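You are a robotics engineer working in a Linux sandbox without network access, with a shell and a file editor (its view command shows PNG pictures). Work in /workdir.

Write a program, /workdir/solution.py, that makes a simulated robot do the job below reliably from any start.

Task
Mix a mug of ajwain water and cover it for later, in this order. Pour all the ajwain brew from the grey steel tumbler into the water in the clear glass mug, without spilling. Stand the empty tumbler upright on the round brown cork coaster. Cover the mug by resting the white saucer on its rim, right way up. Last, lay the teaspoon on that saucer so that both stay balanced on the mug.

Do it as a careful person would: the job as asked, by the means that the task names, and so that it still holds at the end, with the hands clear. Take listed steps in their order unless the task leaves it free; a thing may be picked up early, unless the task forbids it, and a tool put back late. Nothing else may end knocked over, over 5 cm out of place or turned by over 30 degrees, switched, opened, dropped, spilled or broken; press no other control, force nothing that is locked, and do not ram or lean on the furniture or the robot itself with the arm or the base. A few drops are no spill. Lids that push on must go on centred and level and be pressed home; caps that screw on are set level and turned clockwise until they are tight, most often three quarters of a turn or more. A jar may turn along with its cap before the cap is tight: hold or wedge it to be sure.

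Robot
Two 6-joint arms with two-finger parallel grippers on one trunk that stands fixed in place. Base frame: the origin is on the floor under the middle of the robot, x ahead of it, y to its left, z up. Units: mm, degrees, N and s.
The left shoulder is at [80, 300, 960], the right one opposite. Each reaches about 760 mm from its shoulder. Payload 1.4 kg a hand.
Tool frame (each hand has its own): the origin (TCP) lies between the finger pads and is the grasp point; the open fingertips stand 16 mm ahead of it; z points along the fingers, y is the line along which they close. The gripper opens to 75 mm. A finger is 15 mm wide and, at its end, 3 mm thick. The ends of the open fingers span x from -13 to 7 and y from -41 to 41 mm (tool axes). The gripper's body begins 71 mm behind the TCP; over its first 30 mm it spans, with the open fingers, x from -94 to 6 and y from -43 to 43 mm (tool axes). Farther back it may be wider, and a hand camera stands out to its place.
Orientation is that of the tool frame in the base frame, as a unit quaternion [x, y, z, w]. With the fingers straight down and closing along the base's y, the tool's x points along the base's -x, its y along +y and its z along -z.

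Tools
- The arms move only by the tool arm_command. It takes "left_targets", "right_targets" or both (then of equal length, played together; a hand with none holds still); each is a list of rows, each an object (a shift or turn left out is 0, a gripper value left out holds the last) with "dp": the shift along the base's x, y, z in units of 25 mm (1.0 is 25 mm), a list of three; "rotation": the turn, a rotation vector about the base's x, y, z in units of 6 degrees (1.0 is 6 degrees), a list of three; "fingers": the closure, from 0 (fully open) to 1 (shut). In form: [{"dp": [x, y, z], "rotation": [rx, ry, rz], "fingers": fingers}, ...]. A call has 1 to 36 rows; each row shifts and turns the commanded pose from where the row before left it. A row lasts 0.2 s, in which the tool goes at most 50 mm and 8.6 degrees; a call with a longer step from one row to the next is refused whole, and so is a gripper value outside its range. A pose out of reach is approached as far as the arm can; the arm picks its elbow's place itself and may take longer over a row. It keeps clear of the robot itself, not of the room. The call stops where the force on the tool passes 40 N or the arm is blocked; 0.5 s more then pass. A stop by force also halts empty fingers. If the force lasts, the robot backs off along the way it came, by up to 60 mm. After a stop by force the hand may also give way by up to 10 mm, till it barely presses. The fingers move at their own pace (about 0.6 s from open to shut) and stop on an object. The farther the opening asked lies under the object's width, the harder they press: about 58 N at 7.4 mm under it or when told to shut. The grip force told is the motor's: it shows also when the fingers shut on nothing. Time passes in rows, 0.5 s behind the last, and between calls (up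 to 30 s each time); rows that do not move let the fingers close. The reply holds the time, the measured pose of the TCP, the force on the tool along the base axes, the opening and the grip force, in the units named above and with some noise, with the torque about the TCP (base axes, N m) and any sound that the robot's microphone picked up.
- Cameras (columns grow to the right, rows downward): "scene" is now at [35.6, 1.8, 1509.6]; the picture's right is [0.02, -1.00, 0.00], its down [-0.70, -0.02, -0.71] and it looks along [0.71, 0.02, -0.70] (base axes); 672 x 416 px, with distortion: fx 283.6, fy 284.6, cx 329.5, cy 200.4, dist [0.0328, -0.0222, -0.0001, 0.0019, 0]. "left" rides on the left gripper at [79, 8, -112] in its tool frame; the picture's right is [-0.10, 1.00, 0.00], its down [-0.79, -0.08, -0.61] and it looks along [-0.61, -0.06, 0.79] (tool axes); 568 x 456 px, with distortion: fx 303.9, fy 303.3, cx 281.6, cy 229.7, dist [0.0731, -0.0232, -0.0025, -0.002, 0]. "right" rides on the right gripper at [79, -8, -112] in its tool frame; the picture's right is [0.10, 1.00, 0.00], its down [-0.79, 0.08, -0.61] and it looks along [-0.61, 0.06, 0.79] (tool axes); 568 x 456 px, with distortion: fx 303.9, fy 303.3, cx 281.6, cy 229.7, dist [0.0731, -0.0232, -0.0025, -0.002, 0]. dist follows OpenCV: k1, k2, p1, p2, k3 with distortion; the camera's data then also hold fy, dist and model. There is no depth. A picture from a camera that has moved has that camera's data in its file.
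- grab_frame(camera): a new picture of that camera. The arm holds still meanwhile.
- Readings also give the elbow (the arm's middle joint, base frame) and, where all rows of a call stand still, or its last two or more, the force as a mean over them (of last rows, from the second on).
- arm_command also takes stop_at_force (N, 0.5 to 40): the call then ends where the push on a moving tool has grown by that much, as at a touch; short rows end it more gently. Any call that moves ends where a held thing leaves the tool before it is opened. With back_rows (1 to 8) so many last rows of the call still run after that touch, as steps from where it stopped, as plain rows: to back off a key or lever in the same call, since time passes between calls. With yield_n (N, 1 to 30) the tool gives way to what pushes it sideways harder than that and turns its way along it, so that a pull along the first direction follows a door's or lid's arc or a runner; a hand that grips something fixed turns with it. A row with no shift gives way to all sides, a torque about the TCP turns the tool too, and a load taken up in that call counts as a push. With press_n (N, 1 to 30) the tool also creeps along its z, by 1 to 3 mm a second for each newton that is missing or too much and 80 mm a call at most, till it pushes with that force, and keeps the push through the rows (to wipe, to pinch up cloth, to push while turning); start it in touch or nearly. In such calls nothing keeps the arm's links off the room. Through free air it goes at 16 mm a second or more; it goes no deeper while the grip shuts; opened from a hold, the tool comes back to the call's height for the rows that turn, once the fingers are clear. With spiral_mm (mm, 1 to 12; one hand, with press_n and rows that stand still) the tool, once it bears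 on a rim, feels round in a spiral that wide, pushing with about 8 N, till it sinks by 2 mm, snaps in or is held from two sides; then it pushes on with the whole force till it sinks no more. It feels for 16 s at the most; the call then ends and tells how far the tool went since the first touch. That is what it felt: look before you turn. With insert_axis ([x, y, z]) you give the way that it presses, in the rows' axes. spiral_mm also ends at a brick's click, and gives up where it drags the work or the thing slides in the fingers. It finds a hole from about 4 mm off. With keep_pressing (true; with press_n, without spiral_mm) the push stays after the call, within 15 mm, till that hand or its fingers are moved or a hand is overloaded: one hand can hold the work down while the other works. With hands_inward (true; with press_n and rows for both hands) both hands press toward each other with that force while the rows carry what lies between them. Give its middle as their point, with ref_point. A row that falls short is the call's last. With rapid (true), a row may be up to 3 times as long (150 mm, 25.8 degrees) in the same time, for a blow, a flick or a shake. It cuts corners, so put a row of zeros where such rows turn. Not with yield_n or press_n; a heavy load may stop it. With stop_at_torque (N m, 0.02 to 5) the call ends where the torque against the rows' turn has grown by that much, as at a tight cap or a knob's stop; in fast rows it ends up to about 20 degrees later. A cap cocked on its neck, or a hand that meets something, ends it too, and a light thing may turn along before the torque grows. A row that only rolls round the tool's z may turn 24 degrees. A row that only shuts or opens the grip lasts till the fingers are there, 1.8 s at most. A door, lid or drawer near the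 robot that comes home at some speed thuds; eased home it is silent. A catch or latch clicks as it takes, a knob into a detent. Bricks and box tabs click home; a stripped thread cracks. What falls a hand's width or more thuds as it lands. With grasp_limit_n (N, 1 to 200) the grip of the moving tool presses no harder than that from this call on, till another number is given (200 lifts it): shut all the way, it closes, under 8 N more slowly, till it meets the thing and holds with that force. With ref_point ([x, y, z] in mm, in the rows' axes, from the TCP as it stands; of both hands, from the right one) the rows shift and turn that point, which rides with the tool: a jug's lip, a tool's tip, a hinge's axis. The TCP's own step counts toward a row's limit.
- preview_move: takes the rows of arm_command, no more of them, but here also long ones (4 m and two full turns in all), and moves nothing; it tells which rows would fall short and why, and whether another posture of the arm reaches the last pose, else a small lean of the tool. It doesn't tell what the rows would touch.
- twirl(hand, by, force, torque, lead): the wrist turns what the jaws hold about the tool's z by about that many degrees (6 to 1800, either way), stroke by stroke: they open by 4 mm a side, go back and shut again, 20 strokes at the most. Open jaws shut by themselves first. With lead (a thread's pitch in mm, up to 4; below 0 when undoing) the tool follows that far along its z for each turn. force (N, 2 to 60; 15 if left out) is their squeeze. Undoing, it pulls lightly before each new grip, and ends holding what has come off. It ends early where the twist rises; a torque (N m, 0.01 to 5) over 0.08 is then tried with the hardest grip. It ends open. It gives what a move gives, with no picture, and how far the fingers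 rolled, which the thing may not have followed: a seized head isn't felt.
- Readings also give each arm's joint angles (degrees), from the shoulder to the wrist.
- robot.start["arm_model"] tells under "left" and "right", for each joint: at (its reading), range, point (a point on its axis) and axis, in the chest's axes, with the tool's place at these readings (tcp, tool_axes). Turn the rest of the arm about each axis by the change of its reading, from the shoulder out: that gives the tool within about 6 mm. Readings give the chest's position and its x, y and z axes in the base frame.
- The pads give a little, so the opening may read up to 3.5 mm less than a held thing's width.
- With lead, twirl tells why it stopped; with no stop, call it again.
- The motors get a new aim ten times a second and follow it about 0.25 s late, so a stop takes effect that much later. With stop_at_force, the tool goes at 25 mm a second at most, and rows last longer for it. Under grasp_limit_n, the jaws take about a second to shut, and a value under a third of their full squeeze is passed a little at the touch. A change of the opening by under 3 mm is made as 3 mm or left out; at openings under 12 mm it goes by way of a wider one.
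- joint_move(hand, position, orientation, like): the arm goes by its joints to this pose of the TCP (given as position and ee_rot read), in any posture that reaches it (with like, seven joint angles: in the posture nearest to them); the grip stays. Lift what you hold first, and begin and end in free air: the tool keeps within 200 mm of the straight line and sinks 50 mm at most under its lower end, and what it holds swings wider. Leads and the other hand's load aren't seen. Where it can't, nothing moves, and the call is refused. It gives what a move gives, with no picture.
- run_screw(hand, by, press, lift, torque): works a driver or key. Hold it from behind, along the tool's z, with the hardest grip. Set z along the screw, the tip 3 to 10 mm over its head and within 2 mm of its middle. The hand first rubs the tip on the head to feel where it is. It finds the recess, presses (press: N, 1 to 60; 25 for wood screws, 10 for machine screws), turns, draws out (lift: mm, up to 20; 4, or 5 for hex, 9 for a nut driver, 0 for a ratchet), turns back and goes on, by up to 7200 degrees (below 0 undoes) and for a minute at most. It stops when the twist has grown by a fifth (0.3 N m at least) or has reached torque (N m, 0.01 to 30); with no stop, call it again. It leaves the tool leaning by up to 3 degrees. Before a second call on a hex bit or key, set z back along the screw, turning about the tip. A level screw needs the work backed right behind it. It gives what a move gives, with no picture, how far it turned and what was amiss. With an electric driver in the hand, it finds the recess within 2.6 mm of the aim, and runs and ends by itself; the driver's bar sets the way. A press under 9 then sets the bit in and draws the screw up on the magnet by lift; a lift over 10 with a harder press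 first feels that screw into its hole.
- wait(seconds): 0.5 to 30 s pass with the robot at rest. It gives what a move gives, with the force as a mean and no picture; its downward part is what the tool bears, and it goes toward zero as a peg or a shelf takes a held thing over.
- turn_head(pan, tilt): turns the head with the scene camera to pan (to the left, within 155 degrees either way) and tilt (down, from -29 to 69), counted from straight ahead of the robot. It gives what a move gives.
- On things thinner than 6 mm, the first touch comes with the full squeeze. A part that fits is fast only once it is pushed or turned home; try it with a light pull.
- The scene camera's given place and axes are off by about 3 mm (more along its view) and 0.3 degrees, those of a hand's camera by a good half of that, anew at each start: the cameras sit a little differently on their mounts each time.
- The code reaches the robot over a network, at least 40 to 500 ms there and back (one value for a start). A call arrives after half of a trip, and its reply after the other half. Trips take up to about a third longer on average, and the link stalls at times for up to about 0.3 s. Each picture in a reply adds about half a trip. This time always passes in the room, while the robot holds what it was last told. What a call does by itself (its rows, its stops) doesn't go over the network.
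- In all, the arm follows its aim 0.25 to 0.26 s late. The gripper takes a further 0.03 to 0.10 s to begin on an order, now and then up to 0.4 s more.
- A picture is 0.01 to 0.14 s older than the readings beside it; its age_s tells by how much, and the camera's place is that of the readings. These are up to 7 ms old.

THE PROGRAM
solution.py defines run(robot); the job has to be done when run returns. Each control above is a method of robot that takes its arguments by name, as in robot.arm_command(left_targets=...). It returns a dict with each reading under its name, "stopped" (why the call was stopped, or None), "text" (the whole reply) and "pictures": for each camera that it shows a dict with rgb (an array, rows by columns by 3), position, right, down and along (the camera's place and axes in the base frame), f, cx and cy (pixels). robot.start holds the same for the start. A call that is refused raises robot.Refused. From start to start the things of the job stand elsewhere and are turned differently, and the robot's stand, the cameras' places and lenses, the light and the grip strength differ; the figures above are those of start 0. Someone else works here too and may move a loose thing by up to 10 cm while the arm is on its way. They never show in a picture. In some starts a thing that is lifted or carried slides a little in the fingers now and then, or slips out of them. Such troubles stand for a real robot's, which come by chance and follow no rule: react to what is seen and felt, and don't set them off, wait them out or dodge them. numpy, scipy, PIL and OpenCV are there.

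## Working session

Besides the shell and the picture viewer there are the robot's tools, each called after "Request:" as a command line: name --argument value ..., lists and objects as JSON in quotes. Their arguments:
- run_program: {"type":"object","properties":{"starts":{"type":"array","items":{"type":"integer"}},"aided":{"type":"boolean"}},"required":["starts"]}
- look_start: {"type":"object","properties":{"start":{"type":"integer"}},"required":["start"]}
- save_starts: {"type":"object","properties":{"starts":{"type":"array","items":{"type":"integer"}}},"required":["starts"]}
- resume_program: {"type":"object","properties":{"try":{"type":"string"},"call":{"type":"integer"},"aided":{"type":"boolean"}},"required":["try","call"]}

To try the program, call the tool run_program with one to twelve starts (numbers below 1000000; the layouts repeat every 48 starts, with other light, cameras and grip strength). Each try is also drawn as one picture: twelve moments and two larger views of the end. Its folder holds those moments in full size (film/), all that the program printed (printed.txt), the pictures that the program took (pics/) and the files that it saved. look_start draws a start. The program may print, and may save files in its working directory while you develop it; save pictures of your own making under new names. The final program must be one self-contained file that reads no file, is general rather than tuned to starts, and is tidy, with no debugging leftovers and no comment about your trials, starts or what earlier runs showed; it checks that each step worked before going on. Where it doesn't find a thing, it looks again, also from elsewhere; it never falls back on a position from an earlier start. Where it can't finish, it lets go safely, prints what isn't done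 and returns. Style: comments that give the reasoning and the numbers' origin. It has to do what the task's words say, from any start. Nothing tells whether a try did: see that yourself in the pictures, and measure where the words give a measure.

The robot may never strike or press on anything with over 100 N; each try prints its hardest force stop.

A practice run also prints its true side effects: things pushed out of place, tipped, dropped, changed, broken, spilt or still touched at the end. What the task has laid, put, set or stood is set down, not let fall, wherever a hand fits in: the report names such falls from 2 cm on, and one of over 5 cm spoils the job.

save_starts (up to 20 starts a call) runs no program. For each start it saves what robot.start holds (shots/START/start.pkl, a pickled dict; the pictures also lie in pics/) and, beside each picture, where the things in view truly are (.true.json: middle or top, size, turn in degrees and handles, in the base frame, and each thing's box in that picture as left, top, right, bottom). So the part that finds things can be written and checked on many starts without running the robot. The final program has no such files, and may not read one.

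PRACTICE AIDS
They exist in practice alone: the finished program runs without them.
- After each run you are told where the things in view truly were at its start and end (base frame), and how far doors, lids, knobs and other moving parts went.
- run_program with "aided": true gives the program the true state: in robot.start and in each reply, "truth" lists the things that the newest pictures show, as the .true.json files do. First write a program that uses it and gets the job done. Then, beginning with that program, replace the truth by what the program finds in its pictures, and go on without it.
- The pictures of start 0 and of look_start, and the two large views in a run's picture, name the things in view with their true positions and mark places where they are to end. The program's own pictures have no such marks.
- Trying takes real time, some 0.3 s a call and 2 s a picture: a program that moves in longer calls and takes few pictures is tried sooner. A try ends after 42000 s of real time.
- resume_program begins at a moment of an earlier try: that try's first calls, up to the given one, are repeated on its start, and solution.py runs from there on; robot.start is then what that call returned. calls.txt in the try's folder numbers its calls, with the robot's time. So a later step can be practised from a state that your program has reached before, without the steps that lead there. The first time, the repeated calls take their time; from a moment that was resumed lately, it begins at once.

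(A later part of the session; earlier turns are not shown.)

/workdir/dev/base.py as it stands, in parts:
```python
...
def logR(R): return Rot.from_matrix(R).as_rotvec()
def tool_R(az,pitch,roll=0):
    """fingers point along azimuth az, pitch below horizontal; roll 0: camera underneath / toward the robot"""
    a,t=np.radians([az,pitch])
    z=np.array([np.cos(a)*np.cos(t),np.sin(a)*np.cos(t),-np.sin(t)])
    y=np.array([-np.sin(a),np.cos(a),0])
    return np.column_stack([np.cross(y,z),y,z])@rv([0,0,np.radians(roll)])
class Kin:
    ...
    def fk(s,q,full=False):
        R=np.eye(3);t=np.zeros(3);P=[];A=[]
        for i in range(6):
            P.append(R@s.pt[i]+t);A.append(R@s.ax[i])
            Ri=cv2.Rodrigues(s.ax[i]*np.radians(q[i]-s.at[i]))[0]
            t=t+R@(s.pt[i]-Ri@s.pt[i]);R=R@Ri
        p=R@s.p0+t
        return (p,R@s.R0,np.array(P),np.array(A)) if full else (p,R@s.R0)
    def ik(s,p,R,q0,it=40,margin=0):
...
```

View /workdir/dev/t.png

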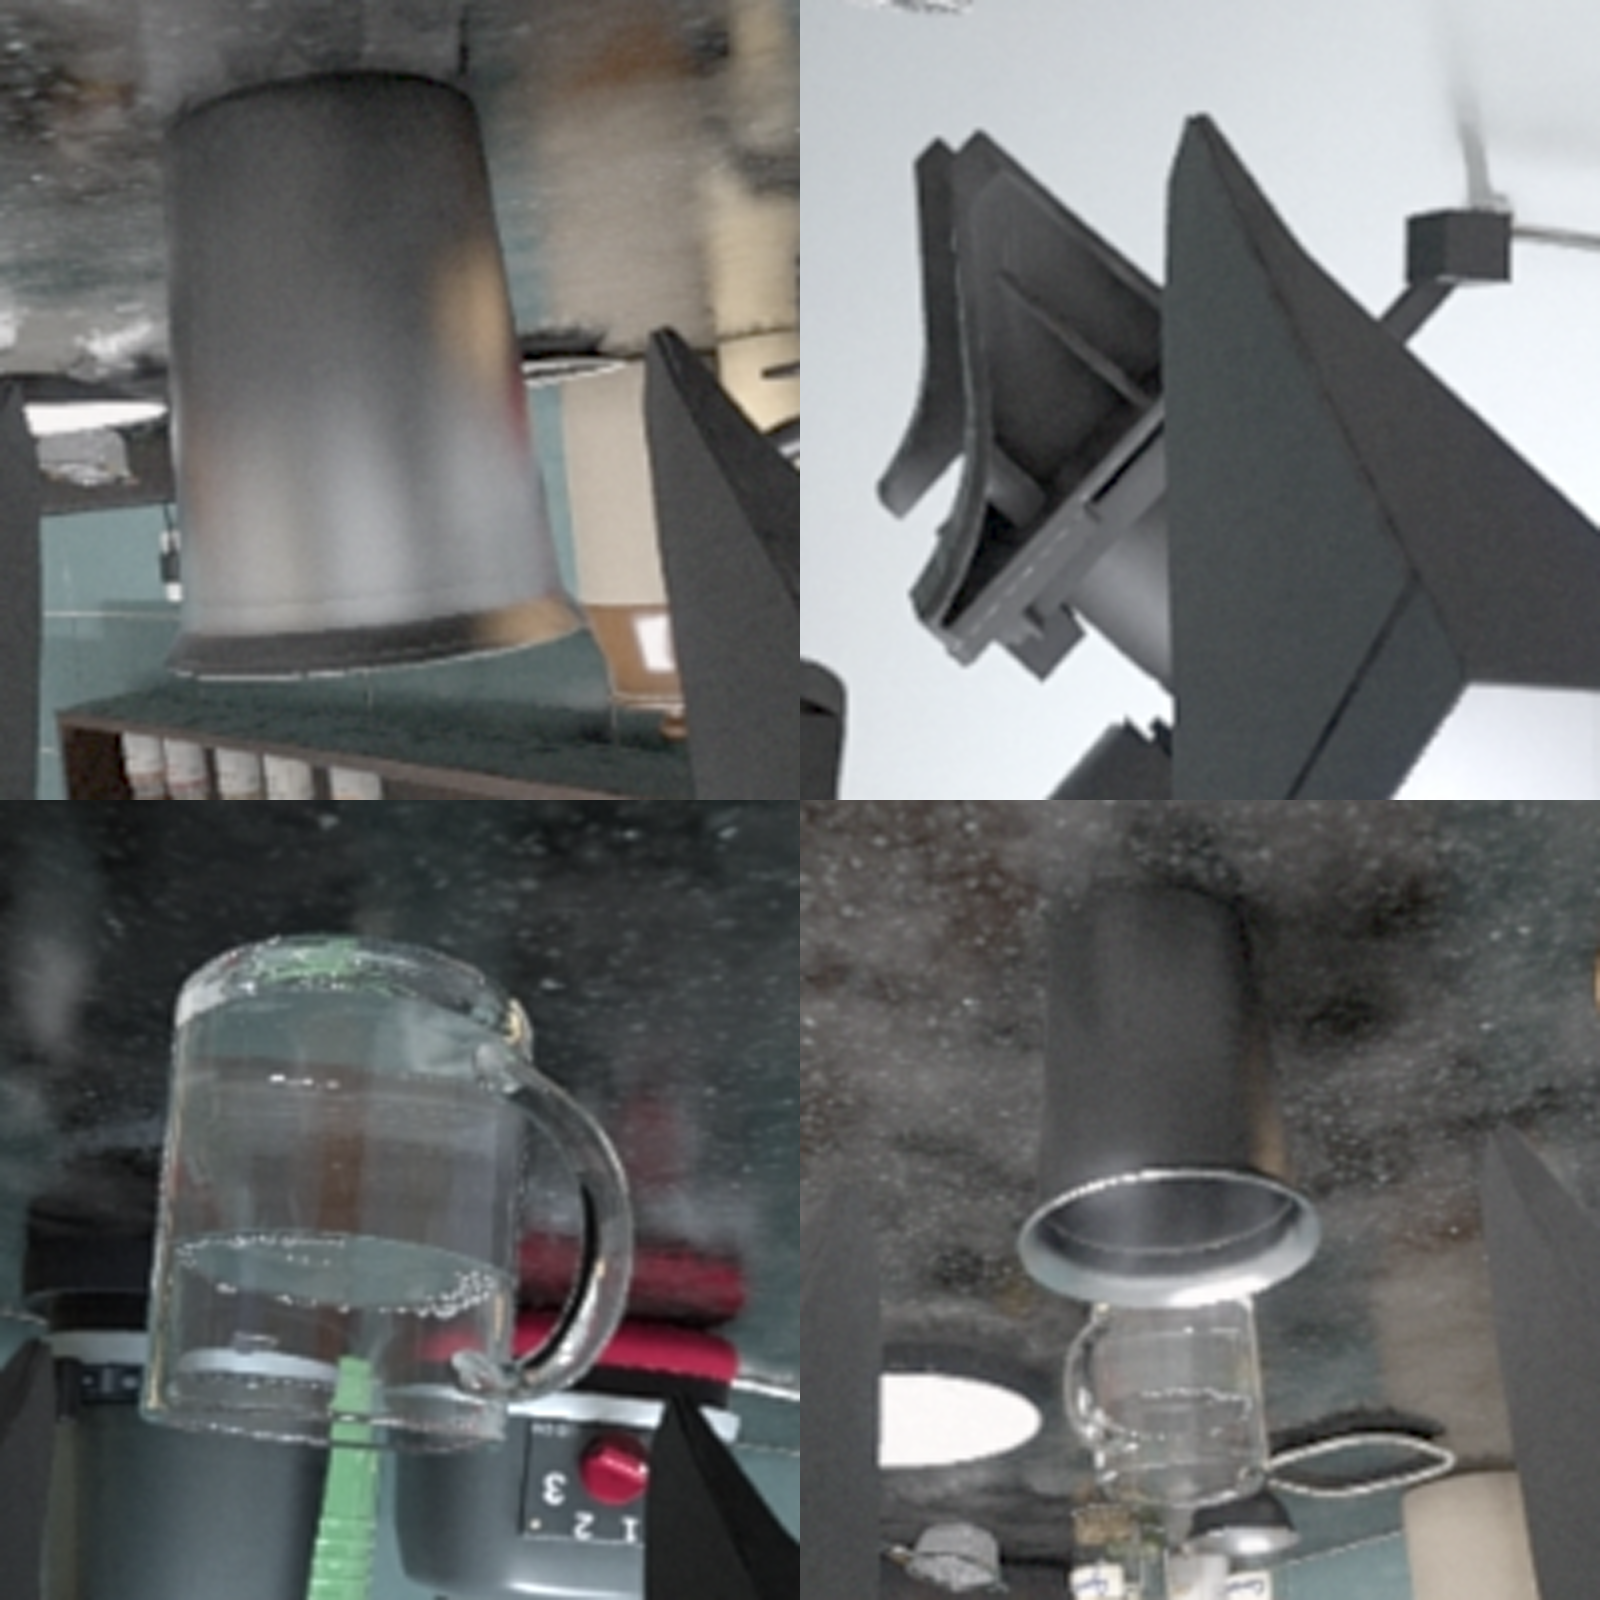

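```bash
cd /workdir; cat > dev/e2.py <<'E'
def pose(r,h): return np.array(r[h+'_position']),Rot.from_quat(r[h+'_ee_rot']).as_matrix()
def run(robot):
    import pickle
    log=[]
    s=robot.start
    rng=np.random.default_rng(1)
    cmd={}
    def jm(h,p,R):
        r=robot.joint_move(hand=h,position=list(map(float,p)),orientation=list(map(float,Rot.from_matrix(R).as_quat())))
        cmd[h]=(np.array(p,float),R); log.append(('jm',h,cmd[h],r))
    def mv(h,p,R,step=15):
        p0,R0=cmd[h]; d=np.array(p)-p0; w=np.degrees(logR(R@R0.T))
        n=int(max(1,np.ceil(np.linalg.norm(d)/step),np.ceil(np.linalg.norm(w)/5)))
        r=robot.arm_command(**{h+'_targets':[{'dp':list(d/n/25),'rotation':list(w/n/6)}]*n})
        cmd[h]=(np.array(p,float),R); log.append(('mv',h,cmd[h],r))
        if r['stopped'] or 'out of reach' in r['text']: print(r['stopped'],r['text'])
    def g(c):
        r=robot.grab_frame(camera=c); log.append(('pic',c,None,r))
    jm('left',[520,200,1090],tool_R(-15,35))
    for ax in range(3):
        for sg in (1,-1):
            for i in range(8):
                d=np.zeros(3);d[ax]=1.5*sg
                mv('left',cmd['left'][0]+d,cmd['left'][1])
    r=robot.wait(seconds=5); log.append(('wait','left',cmd['left'],r))
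    for i in range(30):
        p=np.array([rng.uniform(420,640),rng.uniform(60,300),rng.uniform(1110,1150)])
        az=np.degrees(np.arctan2(p[1]-300,p[0]-60))
        mv('left',p,tool_R(az+rng.uniform(-20,20),rng.uniform(20,35),rng.uniform(-50,50)),25)
    for p,az,th,ro in [([440,180,1080],-25,55,0),([440,180,1080],-15,45,40),([440,180,1080],-15,45,-40),([400,200,1020],-20,45,0),([430,200,990],-20,35,0),([520,240,1100],-50,45,0)]:
        mv('left',p,tool_R(az,th,ro),25); g('left')
    mv('left',[300,350,1050],tool_R(0,70),25)
    jm('right',[450,-250,1090],tool_R(20,50))
    for p,az,th,ro in [([450,-250,1080],25,55,0),([450,-250,1080],25,35,90),([450,-250,1080],25,35,-90),([450,-250,1000],25,40,0),([560,-150,1090],45,45,0)]:
        mv('right',p,tool_R(az,th,ro),25); g('right')
    g('scene')
    pickle.dump((s,log),open('log.pkl','wb'))
E
cat dev/base.py dev/e2.py > solution.py
```

```text
(no output)
```

Request:
run_program --starts '[0,8]' --aided true

```text
start 0: the program ran to its end; ended at 181 s after 105 calls; force stops 0; side effects: none; picture: runs/006_start0/film.png
truly, at the start (base frame, mm): steel tumbler middle [496.0, 105.0, 957.0], turned -104.0 degrees; glass mug middle [638.0, -82.0, 955.0], turned 169.0 degrees; coaster middle [643.0, 210.0, 913.0], turned -127.0 degrees; saucer middle [598.0, -252.0, 920.0], turned -147.0 degrees; rim of the glass mug top [653.0, -85.0, 1000.0], turned -23.0 degrees; teaspoon middle [401.0, -230.0, 918.0], turned 153.0 degrees; kitchen scale tare button middle [628.0, 409.0, 929.0], slid to -0.0 (shut 0.0, open 2.0)
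truly, at the end (base frame, mm): steel tumbler middle [496.0, 105.0, 957.0], turned -104.0 degrees; glass mug middle [638.0, -82.0, 955.0], turned 169.0 degrees; coaster middle [643.0, 210.0, 913.0], turned -127.0 degrees; saucer middle [598.0, -252.0, 920.0], turned -147.0 degrees; rim of the glass mug top [653.0, -85.0, 1000.0], turned -23.0 degrees; teaspoon middle [401.0, -230.0, 918.0], turned 153.0 degrees; kitchen scale tare button middle [628.0, 409.0, 929.0], slid to -0.0 (shut 0.0, open 2.0); kettle switch middle [843.0, 2.0, 948.0], turned to 0.0 degrees (shut 0.0, open 14.0); black dish middle [918.0, -224.0, 917.0], turned -99.0 degrees; jar lid middle [860.0, -428.0, 995.0], turned -102.0 degrees; kettle lid middle [935.0, 35.0, 1105.0], turned to -0.0 degrees (shut 0.0, open 82.0); kettle middle [931.0, 8.0, 1014.0], turned -98.0 degrees; grinder dial middle [802.0, 181.0, 982.0], turned to 0.0 degrees (shut 0.0, open 144.0); ajwain jar middle [860.0, -428.0, 955.0], turned -102.0 degrees; kitchen scale middle [710.0, 470.0, 919.0], turned -86.0 degrees; seed bowl middle [918.0, -342.0, 929.0], turned -90.0 degrees
truly, parts that move: kitchen scale tare button slides from 0 (shut) to 2 (open) mm: -0 at the start, -0 to -0 on the way, -0 at the end; grinder dial turns from 0 (shut) to 144 (open) degrees: 0 at the start, 0 to 0 on the way, 0 at the end; kettle switch turns from 0 (shut) to 14 (open) degrees: 0 at the start, 0 to 0 on the way, 0 at the end; kettle lid turns from 0 (shut) to 82 (open) degrees: -0 at the start, -0 to -0 on the way, -0 at the end

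start 8: the program ran to its end; ended at 172 s after 105 calls; force stops 0; side effects: none; picture: runs/006_start8/film.png
truly, at the start (base frame, mm): steel tumbler middle [510.0, 129.0, 957.0], turned 6.0 degrees; glass mug middle [473.0, -16.0, 955.0], turned 77.0 degrees; coaster middle [653.0, 157.0, 913.0], turned 40.0 degrees; saucer middle [626.0, -236.0, 920.0], turned -55.0 degrees; rim of the glass mug top [470.0, -31.0, 1000.0], turned -115.0 degrees; teaspoon middle [434.0, -175.0, 918.0], turned 141.0 degrees; kitchen scale tare button middle [628.0, 409.0, 929.0], slid to -0.0 (shut 0.0, open 2.0); kitchen scale middle [710.0, 470.0, 919.0], turned -86.0 degrees
truly, at the end (base frame, mm): steel tumbler middle [510.0, 129.0, 957.0], turned 6.0 degrees; glass mug middle [473.0, -16.0, 955.0], turned 77.0 degrees; coaster middle [653.0, 157.0, 913.0], turned 40.0 degrees; saucer middle [626.0, -236.0, 920.0], turned -55.0 degrees; rim of the glass mug top [470.0, -31.0, 1000.0], turned -115.0 degrees; teaspoon middle [434.0, -175.0, 918.0], turned 141.0 degrees; kitchen scale tare button middle [628.0, 409.0, 929.0], slid to -0.0 (shut 0.0, open 2.0); kettle switch middle [843.0, 2.0, 948.0], turned to 0.0 degrees (shut 0.0, open 14.0); black dish middle [918.0, -224.0, 917.0], turned -99.0 degrees; kettle lid middle [935.0, 35.0, 1105.0], turned to -0.0 degrees (shut 0.0, open 82.0); jar lid middle [860.0, -428.0, 995.0], turned -102.0 degrees; kettle middle [931.0, 8.0, 1014.0], turned -98.0 degrees; grinder dial middle [802.0, 181.0, 982.0], turned to 0.0 degrees (shut 0.0, open 144.0); ajwain jar middle [860.0, -428.0, 955.0], turned -102.0 degrees; seed bowl middle [918.0, -342.0, 929.0], turned -90.0 degrees; kitchen scale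 middle [710.0, 470.0, 919.0], turned -86.0 degrees
truly, parts that move: kitchen scale tare button slides from 0 (shut) to 2 (open) mm: -0 at the start, -0 to -0 on the way, -0 at the end; grinder dial turns from 0 (shut) to 144 (open) degrees: 0 at the start, 0 to 0 on the way, 0 at the end; kettle switch turns from 0 (shut) to 14 (open) degrees: 0 at the start, 0 to 0 on the way, 0 at the end; kettle lid turns from 0 (shut) to 82 (open) degrees: -0 at the start, -0 to -0 on the way, -0 at the end; top drawer slides from 0 (shut) to 475 (open) mm: 0 at the start, 0 to 0 on the way, 0 at the end
```

```bash
cd /workdir; cat runs/006_start0/printed.txt | head -20; cat > dev/a2.py <<'E'
import sys,pickle; sys.path.insert(0,'dev')
from base import *
np.set_printoptions(precision=1,suppress=True,linewidth=200)
s,log=pickle.load(open(sys.argv[1],'rb'))
K={h:Kin(s['arm_model'][h],np.array(s['chest position'])) for h in('left','right')}
for i,(k,h,c,r) in enumerate(log):
    if k=='pic': continue
    q=np.array(r[h+'_joint angles'])[[0,1,3,4,5,6]]
    p=np.array(r[h+'_position']);R=Rot.from_quat(r[h+'_ee_rot']).as_matrix()
    qc,e=K[h].ik(c[0],c[1],q)
    if i<50 and i%2: continue
    print(i,k,c[0],'err',p-c[0],np.degrees(logR(R@c[1].T)),'dq',q-qc,'fk',np.round(np.linalg.norm(K[h].fk(q)[0]-p),1),'F',np.array(r[h+'_wrist_force']))
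E
python3 dev/a2.py runs/006_start0/log.pkl
```

```text
0 jm [ 520.  200. 1090.] err [-1.3  0.6  2.9] [-0.1 -0.4  0.5] dq [ 0.1 -0.6  0.2 -0.1  0.4  0.3] fk 0.2 F [-6.4  1.1 -4.2]
2 mv [ 523.  200. 1090.] err [-2.7  1.   0.2] [-0.1 -0.1  0.5] dq [ 0.1 -0.7  0.8 -0.2  0.4  0.3] fk 0.3 F [-7.8  0.9 -5. ]
4 mv [ 526.  200. 1090.] err [-3.2  0.3 -1.5] [-0.2  0.   0.1] dq [ 0.1 -0.8  1.1 -0.4  0.2  0.3] fk 0.7 F [-3.8  0.4 -3.8]
6 mv [ 529.  200. 1090.] err [-3.6 -0.4 -0.1] [-0.1 -0.1  0.2] dq [ 0.1 -0.9  1.3 -0.5  0.2  0.3] fk 0.5 F [-5.3  0.1 -3.2]
8 mv [ 532.  200. 1090.] err [-1.1 -0.7  2.4] [-0.2 -0.5  0.2] dq [ 0.1 -0.6  0.5 -0.5  0.2  0.4] fk 0.3 F [-4.6  0.1 -3.2]
10 mv [ 529.  200. 1090.] err [ 1.7 -0.7  2.6] [-0.2 -0.5  0.1] dq [ 0.   0.1 -0.2 -0.4  0.1  0.3] fk 0.3 F [ 2.  -1.   1.1]
12 mv [ 526.  200. 1090.] err [ 3.  -0.8 -2.8] [-0.1  0.1  0.2] dq [ 0.   0.6 -0.2 -0.3  0.1  0.3] fk 0.5 F [ 4.5 -1.5  2.5]
14 mv [ 523.  200. 1090.] err [ 2.3 -0.5 -2.6] [-0.   0.2  0.2] dq [-0.   0.6 -0.2 -0.2 -0.   0.2] fk 0.5 F [ 4.6 -0.2  2.6]
16 mv [ 520.  200. 1090.] err [ 1.7 -0.8 -3.3] [-0.1  0.4  0. ] dq [ 0.1  0.5 -0.1 -0.1 -0.1  0.1] fk 0.4 F [ 3.5 -0.5  2.9]
18 mv [ 520.  203. 1090.] err [ 1.8 -1.1 -3.5] [-0.   0.4  0.2] dq [ 0.1  0.6 -0.1 -0.1  0.1  0.2] fk 0.4 F [ 3.  -1.6  0.1]
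20 mv [ 520.  206. 1090.] err [ 1.3 -1.6 -3.9] [-0.   0.4  0.2] dq [ 0.2  0.5  0.  -0.1  0.3  0.3] fk 0.4 F [ 3.1 -1.4  2.3]
22 mv [ 520.  209. 1090.] err [ 2.1 -0.6 -4. ] [-0.   0.4  0.2] dq [ 0.1  0.6 -0.1 -0.1  0.3  0.3] fk 0.4 F [ 1.9 -1.3  0.9]
24 mv [ 520.  212. 1090.] err [ 2.  -1.4 -3.4] [-0.   0.4  0.2] dq [ 0.1  0.6 -0.2 -0.1  0.4  0.3] fk 0.7 F [ 4.1 -1.3  2.6]
26 mv [ 520.  209. 1090.] err [ 2.   0.4 -3.3] [0.  0.4 0.1] dq [-0.1  0.5  0.  -0.1 -0.   0.1] fk 0.6 F [ 4.4 -0.1  2. ]
28 mv [ 520.  206. 1090.] err [ 1.3  1.5 -3.5] [-0.   0.4 -0.1] dq [-0.3  0.4  0.1 -0.1 -0.3 -0.2] fk 0.3 F [ 2.3 -0.4  1.2]
30 mv [ 520.  203. 1090.] err [ 0.7  1.3 -3.4] [ 0.   0.3 -0.2] dq [-0.3  0.3  0.3 -0.1 -0.4 -0.4] fk 0.4 F [2.7 0.5 1. ]
32 mv [ 520.  200. 1090.] err [ 0.1  0.7 -3.3] [ 0.1  0.4 -0.3] dq [-0.2  0.1  0.3 -0.1 -0.4 -0.3] fk 0.4 F [-0.5  0.9 -1.5]
34 mv [ 520.  200. 1093.] err [ 0.3  0.7 -4.8] [ 0.1  0.2 -0.3] dq [-0.2  0.   0.9 -0.7 -0.4 -0.3] fk 0.3 F [-1.9  0.9 -3.7]
36 mv [ 520.  200. 1096.] err [ 0.4  0.9 -4.4] [ 0.1  0.1 -0.3] dq [-0.2 -0.1  1.  -0.9 -0.4 -0.3] fk 0.2 F [-1.7  0.4 -2.9]
38 mv [ 520.  200. 1099.] err [-0.1  0.  -2.3] [-0.  -0.2 -0.2] dq [-0.1 -0.2  0.9 -0.8 -0.3 -0.2] fk 0.4 F [-1.2  0.2 -2. ]
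40 mv [ 520.  200. 1102.] err [-0.3  0.1 -2.5] [-0.  -0.2 -0.2] dq [-0.1 -0.4  1.2 -0.9 -0.3 -0.2] fk 0.5 F [-4.2  0.5 -3.6]
42 mv [ 520.  200. 1099.] err [-0.2  0.5  0.5] [-0.  -0.2 -0.2] dq [-0.1 -0.2  0.3 -0.3 -0.3 -0.2] fk 0.1 F [0.6 0.  0.5]
44 mv [ 520.  200. 1096.] err [-0.4 -0.2  2.2] [-0.  -0.1 -0.2] dq [-0.  -0.1 -0.3  0.3 -0.3 -0.2] fk 0.2 F [ 0.8 -0.3  2.6]
46 mv [ 520.  200. 1093.] err [-0.9 -0.3  0.1] [-0.   0.2 -0.3] dq [-0.   0.  -0.2  0.5 -0.3 -0.2] fk 0.6 F [2.6 0.1 1.7]
48 mv [ 520.  200. 1090.] err [-0.4 -0.3  0.7] [-0.   0.2 -0.3] dq [-0.   0.1 -0.5  0.5 -0.3 -0.2] fk 0.4 F [2.5 0.3 3.1]
50 mv [ 532.6  288.1 1115.8] err [-0.4 -1.5 -5. ] [ 0.2  0.9 -0.7] dq [-0.   0.2  0.4  0.1 -0.6 -0.4] fk 0.3 F [ 0.  -1.5 -0.6]
51 mv [ 602.1  158.2 1132. ] err [-1.2  2.8  3.6] [-0.2 -0.4  0.7] dq [-0.2 -1.   1.1 -0.7  0.4  0.3] fk 0.1 F [-9.4  0.5 -7.1]
52 mv [ 492.5  249.2 1122.1] err [-0.7 -1.6 -0. ] [ 0.1  0.5 -0.6] dq [ 0.1  0.2 -0.5  0.9 -0.5 -0.2] fk 0.3 F [ 3.5 -1.1  3.9]
53 mv [ 464.8  123.  1140. ] err [-1.4  2.6  1.8] [-0.4 -0.2  0.5] dq [-0.3 -0.7  0.4 -0.2  0.   0.3] fk 0.2 F [-5.3  2.9 -5. ]
54 mv [ 631.6  233.9 1131.6] err [-5.9  0.3 -0. ] [ 0.4  0.2 -0.1] dq [ 0.  -1.3  1.6 -0.  -0.1 -0.4] fk 0.6 F [-7.5  1.  -3.5]
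55 mv [ 533.5   87.8 1134.9] err [-0.1 -1.6  4.1] [-0.2 -0.7 -0.3] dq [ 0.1 -0.2 -0.1 -0.5 -0.1 -0.3] fk 0.6 F [0.  0.1 0.6]
56 mv [ 428.7  186.9 1128.4] err [ 3.1 -0.4  0.5] [-0.2 -0.1  0.1] dq [-0.1  0.5 -0.4 -0.3  0.   0.2] fk 0.2 F [ 3.7 -1.9  4.3]
57 mv [ 550.4  122.4 1143.6] err [-3.5  3.6  4. ] [ 0.  -0.6 -0.2] dq [-0.3 -1.3  1.2 -0.4 -0.3 -0.4] fk 0.3 F [-3.   2.7 -2.1]
58 mv [ 452.5  256.7 1137.3] err [ 0.6 -3.8 -0.7] [ 0.2  0.5 -0.4] dq [ 0.6  0.6 -0.7  0.8  0.2  0.2] fk 0.3 F [ 4.4 -2.1  3.2]
59 mv [ 462.1   79.6 1144.2] err [-1.4  3.8  3.2] [ 0.2 -0.1  0.3] dq [-0.1 -0.5 -0.1  0.5  0.3 -0.1] fk 0.4 F [-5.7  5.1 -7.5]
60 mv [ 480.3   61.7 1135.8] err [-4.   0.9  6.4] [-0.1 -0.2 -0.2] dq [ 0.1 -0.7 -0.6  1.   0.  -0. ] fk 0.5 F [ 1.9 -1.7  3.9]
61 mv [ 467.3  213.4 1142.2] err [-0.8 -3.2 -1.5] [-0.3  0.9 -0.2] dq [ 0.3  0.6 -1.   1.6 -0.1  0.7] fk 0.6 F [ 3.7 -2.3  3.1]
62 mv [ 616.8  161.5 1133.6] err [-3.5  0.1  2.7] [-0.  -0.2  0.3] dq [ 0.2 -1.1  1.2 -0.4  0.6  0.3] fk 0.3 F [-11.1   2.1  -7.2]
63 mv [ 601.9  272.5 1136.4] err [-1.4 -2.2  3.9] [-0.1 -0.3 -0.3] dq [ 0.3 -0.3 -0.2  0.1 -0.1 -0.1] fk 0.8 F [ 3.9 -0.3  3.3]
64 mv [ 602.9   75.1 1143. ] err [-3.2 -0.2  4.9] [-0.4 -0.2  0.4] dq [ 0.1 -0.9  0.5 -0.   0.4  0.6] fk 0.7 F [-12.1   4.   -8.9]
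65 mv [ 572.1  102.9 1125.9] err [ 0.1 -3.5 -4.2] [0.2 0.8 0.6] dq [ 0.6  0.5 -0.3  0.5  1.1  0.5] fk 0.6 F [ 9.2 -1.7  5.4]
66 mv [ 443.3  212.  1125.2] err [2.3 0.6 2.6] [-0.1 -0.2 -0.1] dq [-0.4  0.3 -0.6 -0.  -0.5 -0.2] fk 0.4 F [ 4.9 -1.8  4.9]
67 mv [ 610.8  211.7 1142.4] err [-4.  -0.6  6.2] [ 0.4 -0.3  0.1] dq [ 0.2 -0.7 -0.3  0.9  0.4 -0.3] fk 1.0 F [-10.1   0.8  -7.9]
68 mv [ 639.2  118.4 1120.3] err [-3.6  1.3  6.2] [-0.2 -0.1  0.8] dq [ 0.1 -1.   0.3  0.3  0.7  0.5] fk 0.6 F [-4.9  0.8 -3.6]
69 mv [ 573.5   90.9 1125. ] err [ 1.9 -1.5 -2.5] [ 0.1 -0.1 -0.2] dq [ 0.1  0.3  0.2 -0.6 -0.  -0.2] fk 0.5 F [ 6.9 -2.1  3.6]
70 mv [ 549.   261.5 1139.1] err [-1.9 -0.5 -2.2] [0.3 1.  0.2] dq [ 0.2  0.2 -0.6  1.4  0.4 -0. ] fk 0.4 F [ 4.7 -1.4  2.9]
71 mv [ 444.1  108.8 1121.4] err [ 1.3  0.3 -0.1] [-0.3  0.8  0.3] dq [-0.2  0.6 -1.   0.9 -0.3  0.4] fk 0.7 F [2.1 0.4 0.1]
72 mv [ 633.8  245.9 1141.6] err [-3.4 -2.8  6.2] [-0.7 -0.5 -0.2] dq [ 0.3 -0.8  0.1  0.2 -0.3  0.7] fk 0.3 F [-11.    1.4  -7.8]
73 mv [ 571.7  180.1 1113.1] err [-0.5 -2.3 -4.8] [0.5 1.  0. ] dq [ 0.3  0.5 -0.5  1.1  0.5 -0. ] fk 0.7 F [ 5.5 -1.4  3.5]
74 mv [ 531.3  248.4 1121.8] err [ 2.4 -3.2 -2.4] [ 0.1 -0.1 -0.5] dq [ 0.3  0.5  0.1 -0.5 -0.1 -0.1] fk 0.2 F [ 4.  -0.8  1.4]
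75 mv [ 632.3  156.4 1121.8] err [-2.9  2.2  2.3] [-0.4 -0.1  0. ] dq [-0.2 -1.   0.9 -0.2 -0.   0.3] fk 0.8 F [-6.7  3.7 -4.1]
76 mv [ 461.3  154.2 1119.3] err [ 1.6 -2.2 -0.6] [-0.9 -0.2  0.2] dq [ 0.1  0.3  0.  -0.6 -0.1  0.7] fk 0.3 F [ 2.2 -1.1  0.4]
77 mv [ 557.6  226.5 1130.9] err [-2.  -0.3  0.5] [-0.2 -0.4  0.5] dq [ 0.3 -0.6  0.8 -0.7  0.6  0.5] fk 0.1 F [-6.5  1.  -6.1]
78 mv [ 464.3  297.2 1140.3] err [ 3.3 -2.1  1.1] [ 0.5 -0.4 -0.1] dq [ 0.6  0.5 -0.4 -0.5  0.7 -0.1] fk 0.3 F [2.9 0.1 1.8]
79 mv [ 503.9  180.9 1110.7] err [-2.2 -1.6  2. ] [ 0.1 -0.1 -0. ] dq [ 0.3 -0.4  0.1  0.3  0.3  0. ] fk 0.4 F [-5.7  1.  -6. ]
80 mv [ 440.  180. 1080.] err [-1.7 -1.   1.3] [-0.4 -0.4  0.5] dq [ 0.3 -0.8  0.9 -0.6  0.2  0.7] fk 0.5 F [-6.3  3.9 -5.1]
82 mv [ 440.  180. 1080.] err [ 0.2 -1.9 -1. ] [-0.2  0.7  0.3] dq [ 0.2  0.7 -0.8  0.7  0.   0.7] fk 0.3 F [ 6.  -1.9  4. ]
84 mv [ 440.  180. 1080.] err [-1.  -1.9 -0.8] [0.5 0.6 0. ] dq [ 0.6  0.4 -0.7  1.   0.7  0.1] fk 0.2 F [ 3.3 -1.4  2.2]
86 mv [ 400.  200. 1020.] err [-0.9 -0.6 -0.7] [0.1 0.6 0.7] dq [ 0.4  0.3 -0.5  0.7  0.7  0.8] fk 0.4 F [ 5.3 -1.2  2.4]
88 mv [430. 200. 990.] err [-0.2 -1.8  3.9] [ 0.  -0.4  0.6] dq [ 0.6 -0.3 -0.4  0.4  1.1  0.5] fk 0.5 F [ 3.4 -0.7  2.6]
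90 mv [ 520.  240. 1100.] err [-3.3 -0.6  2. ] [ 0.4 -0.6  0.6] dq [ 0.3 -1.9  2.6 -1.7  0.8  0.6] fk 0.4 F [-9.4 -1.8 -7.1]
92 mv [ 300.  350. 1050.] err [ 4.7 -1.  -0.8] [ 0.2 -0.5 -0.4] dq [ 0.5  0.4 -0.  -0.9  0.2 -0. ] fk 0.2 F [ 1.8 -0.1  2.2]
93 jm [ 450. -250. 1090.] err [-2.5 -1.7 -2.5] [-0.8  0.3  0.3] dq [-0.  -0.3  0.7  0.1  0.3 -0.7] fk 0.6 F [ 0.3 -0.2  0.1]
94 mv [ 450. -250. 1080.] err [-0.6 -0.1 -0.5] [ 0.  -0.4 -0.3] dq [-0.  -0.6  1.  -0.9  0.1  0.4] fk 0.3 F [-4.5  1.1 -3.9]
96 mv [ 450. -250. 1080.] err [ 1.   1.2 -1.6] [0.  0.3 0.4] dq [ 0.1  0.5 -0.2  0.  -0.3 -0.2] fk 0.5 F [ 4.3 -0.3  2.5]
98 mv [ 450. -250. 1080.] err [ 0.2 -0.2 -1.2] [ 0.2  0.8 -0.2] dq [-0.1  0.4 -0.5  0.7 -0.1  0.3] fk 0.3 F [-0.9 -0.4 -1.6]
100 mv [ 450. -250. 1000.] err [-0.3  0.6  2.6] [-0.4 -0.4  0.4] dq [ 0.3 -0.4 -0.1  0.2  0.3 -0.4] fk 0.4 F [-3.9  1.6  0. ]
102 mv [ 560. -150. 1090.] err [-2.1 -3.7 -1.8] [-0.3  0.8 -0.2] dq [-0.3 -0.1  0.2  0.7  0.  -0.2] fk 0.2 F [-2.8 -1.4 -3.5]
```

```bash
cd /workdir; cat > dev/cam.py <<'E'
import sys,pickle; sys.path.insert(0,'/workdir/dev')
from base import *
from scipy.ndimage import map_coordinates
class Cam:
    def __init__(s,p):
        s.rgb=p['rgb']; s.c=np.array(p['position'],float)
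        s.R=Rot.from_matrix(np.column_stack([p['right'],p['down'],p['along']])).as_matrix()
        s.f=np.array([p['f'],p['fy']]);s.pp=np.array([p['cx'],p['cy']]);s.d=np.array(p['dist'],float)
    def proj(s,X,R=None,c=None):
        R=s.R if R is None else R; c=s.c if c is None else c
        Y=(np.asarray(X,float)-c)@R; z=np.maximum(Y[...,2],1); x=Y[...,0]/z;y=Y[...,1]/z
        r=np.minimum(x*x+y*y,2.5);k1,k2,p1,p2,k3=s.d; g=1+r*(k1+r*(k2+r*k3))
        return np.stack([x*g+2*p1*x*y+p2*(r+2*x*x),y*g+p1*(r+2*y*y)+2*p2*x*y],-1)*s.f+s.pp
    def ray(s,uv):
        K=np.array([[s.f[0],0,s.pp[0]],[0,s.f[1],s.pp[1]],[0,0,1]])
        n=cv2.undistortPoints(np.asarray(uv,float).reshape(-1,1,2),K,s.d).reshape(-1,2)
        return np.column_stack([n,np.ones(len(n))])@s.R.T
    def plane(s,uv,z):
        d=s.ray(uv); return s.c+d*((z-s.c[2])/d[:,2])[:,None]
def circ(c,r,n=72):
    a=np.arange(n)*2*np.pi/n
    return np.array(c,float)+r*np.column_stack([np.cos(a),np.sin(a),0*a])
def things(r):
    t=r['truth']
    if isinstance(t,dict): t=t.get('things',t)
    return {x['name']:x for x in t}
E
cat > dev/a3.py <<'E'
from cam import *
s,log=pickle.load(open(sys.argv[1],'rb'))
T=things(s)
ims=[]
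for k,h,c,r in log:
    if k!='pic': continue
    cam=Cam(r['pictures'][h]); im=cv2.cvtColor(cam.rgb,cv2.COLOR_RGB2BGR).copy()
    for c,rr in [([*T['steel tumbler']['centre'][:2],1003],37.5),([*T['steel tumbler']['centre'][:2],910],27),([*T['coaster']['centre'][:2],916],50),([*T['saucer']['centre'][:2],930],75),(T['rim of the glass mug']['top'],39)]:
        for u in cam.proj(circ(c,rr)): 
            if abs(u).max()<2000: cv2.circle(im,tuple(int(round(a)) for a in u),1,(0,255,0),-1)
    ims.append(cv2.resize(im,(568,456)))
cv2.imwrite('dev/t.png',np.vstack([np.hstack(ims[i:i+3]) for i in range(0,12,3)]))
E
cd dev; python3 - <<'E'
import pickle
s,log=pickle.load(open('../runs/006_start0/log.pkl','rb'))
print(type(s['truth']), str(s['truth'])[:300])
E
cd ..; PYTHONPATH=dev python3 dev/a3.py runs/006_start0/log.pkl
```

```text
<class 'list'> [{'name': 'steel tumbler', 'centre': [496.0, 105.0, 957.0], 'size': [76.0, 74.0, 93.0], 'yaw': -104.0, 'tilt': 0, 'foot_top_z': [910.0, 1003.0]}, {'name': 'glass mug', 'centre': [638.0, -82.0, 955.0], 'size': [108.0, 77.0, 90.0], 'yaw': 169.0, 'tilt': 0, 'foot_top_z': [910.0, 1000.0], 'handles': [[5Traceback (most recent call last):
  File "/workdir/dev/a3.py", line 1, in <module>
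    from cam import *
  File "/workdir/dev/cam.py", line 2, in <module>
    from base import *
  File "/workdir/dev/base.py", line 1, in <module>
    import numpy as np, cv2, time
ModuleNotFoundError: No module named 'cv2'
```

View /workdir/dev/t.png

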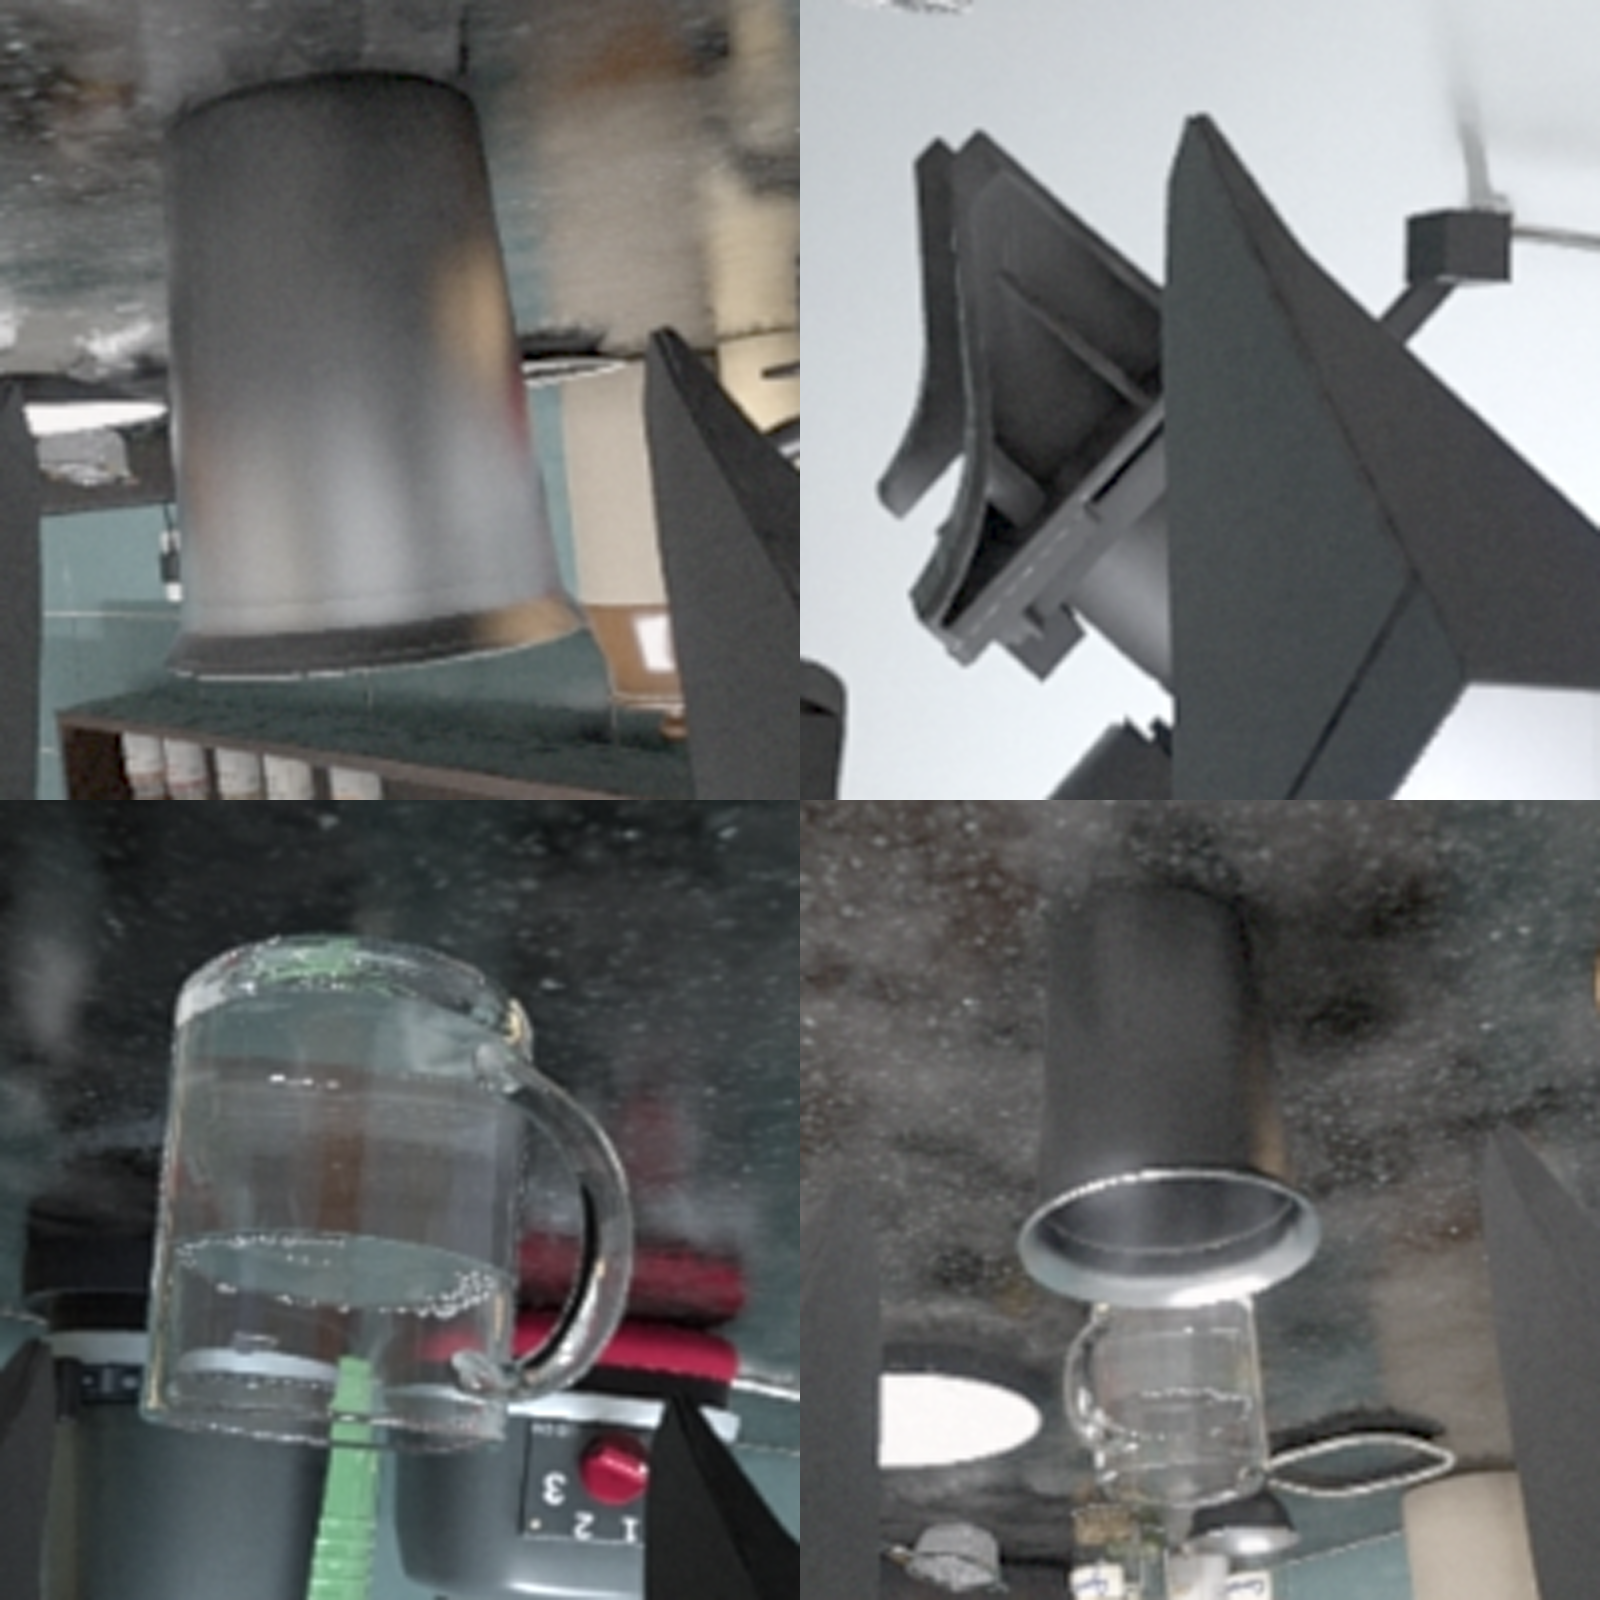

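```bash
cd /workdir; python3 dev/a3.py runs/006_start0/log.pkl
```

```text
(no output)
```

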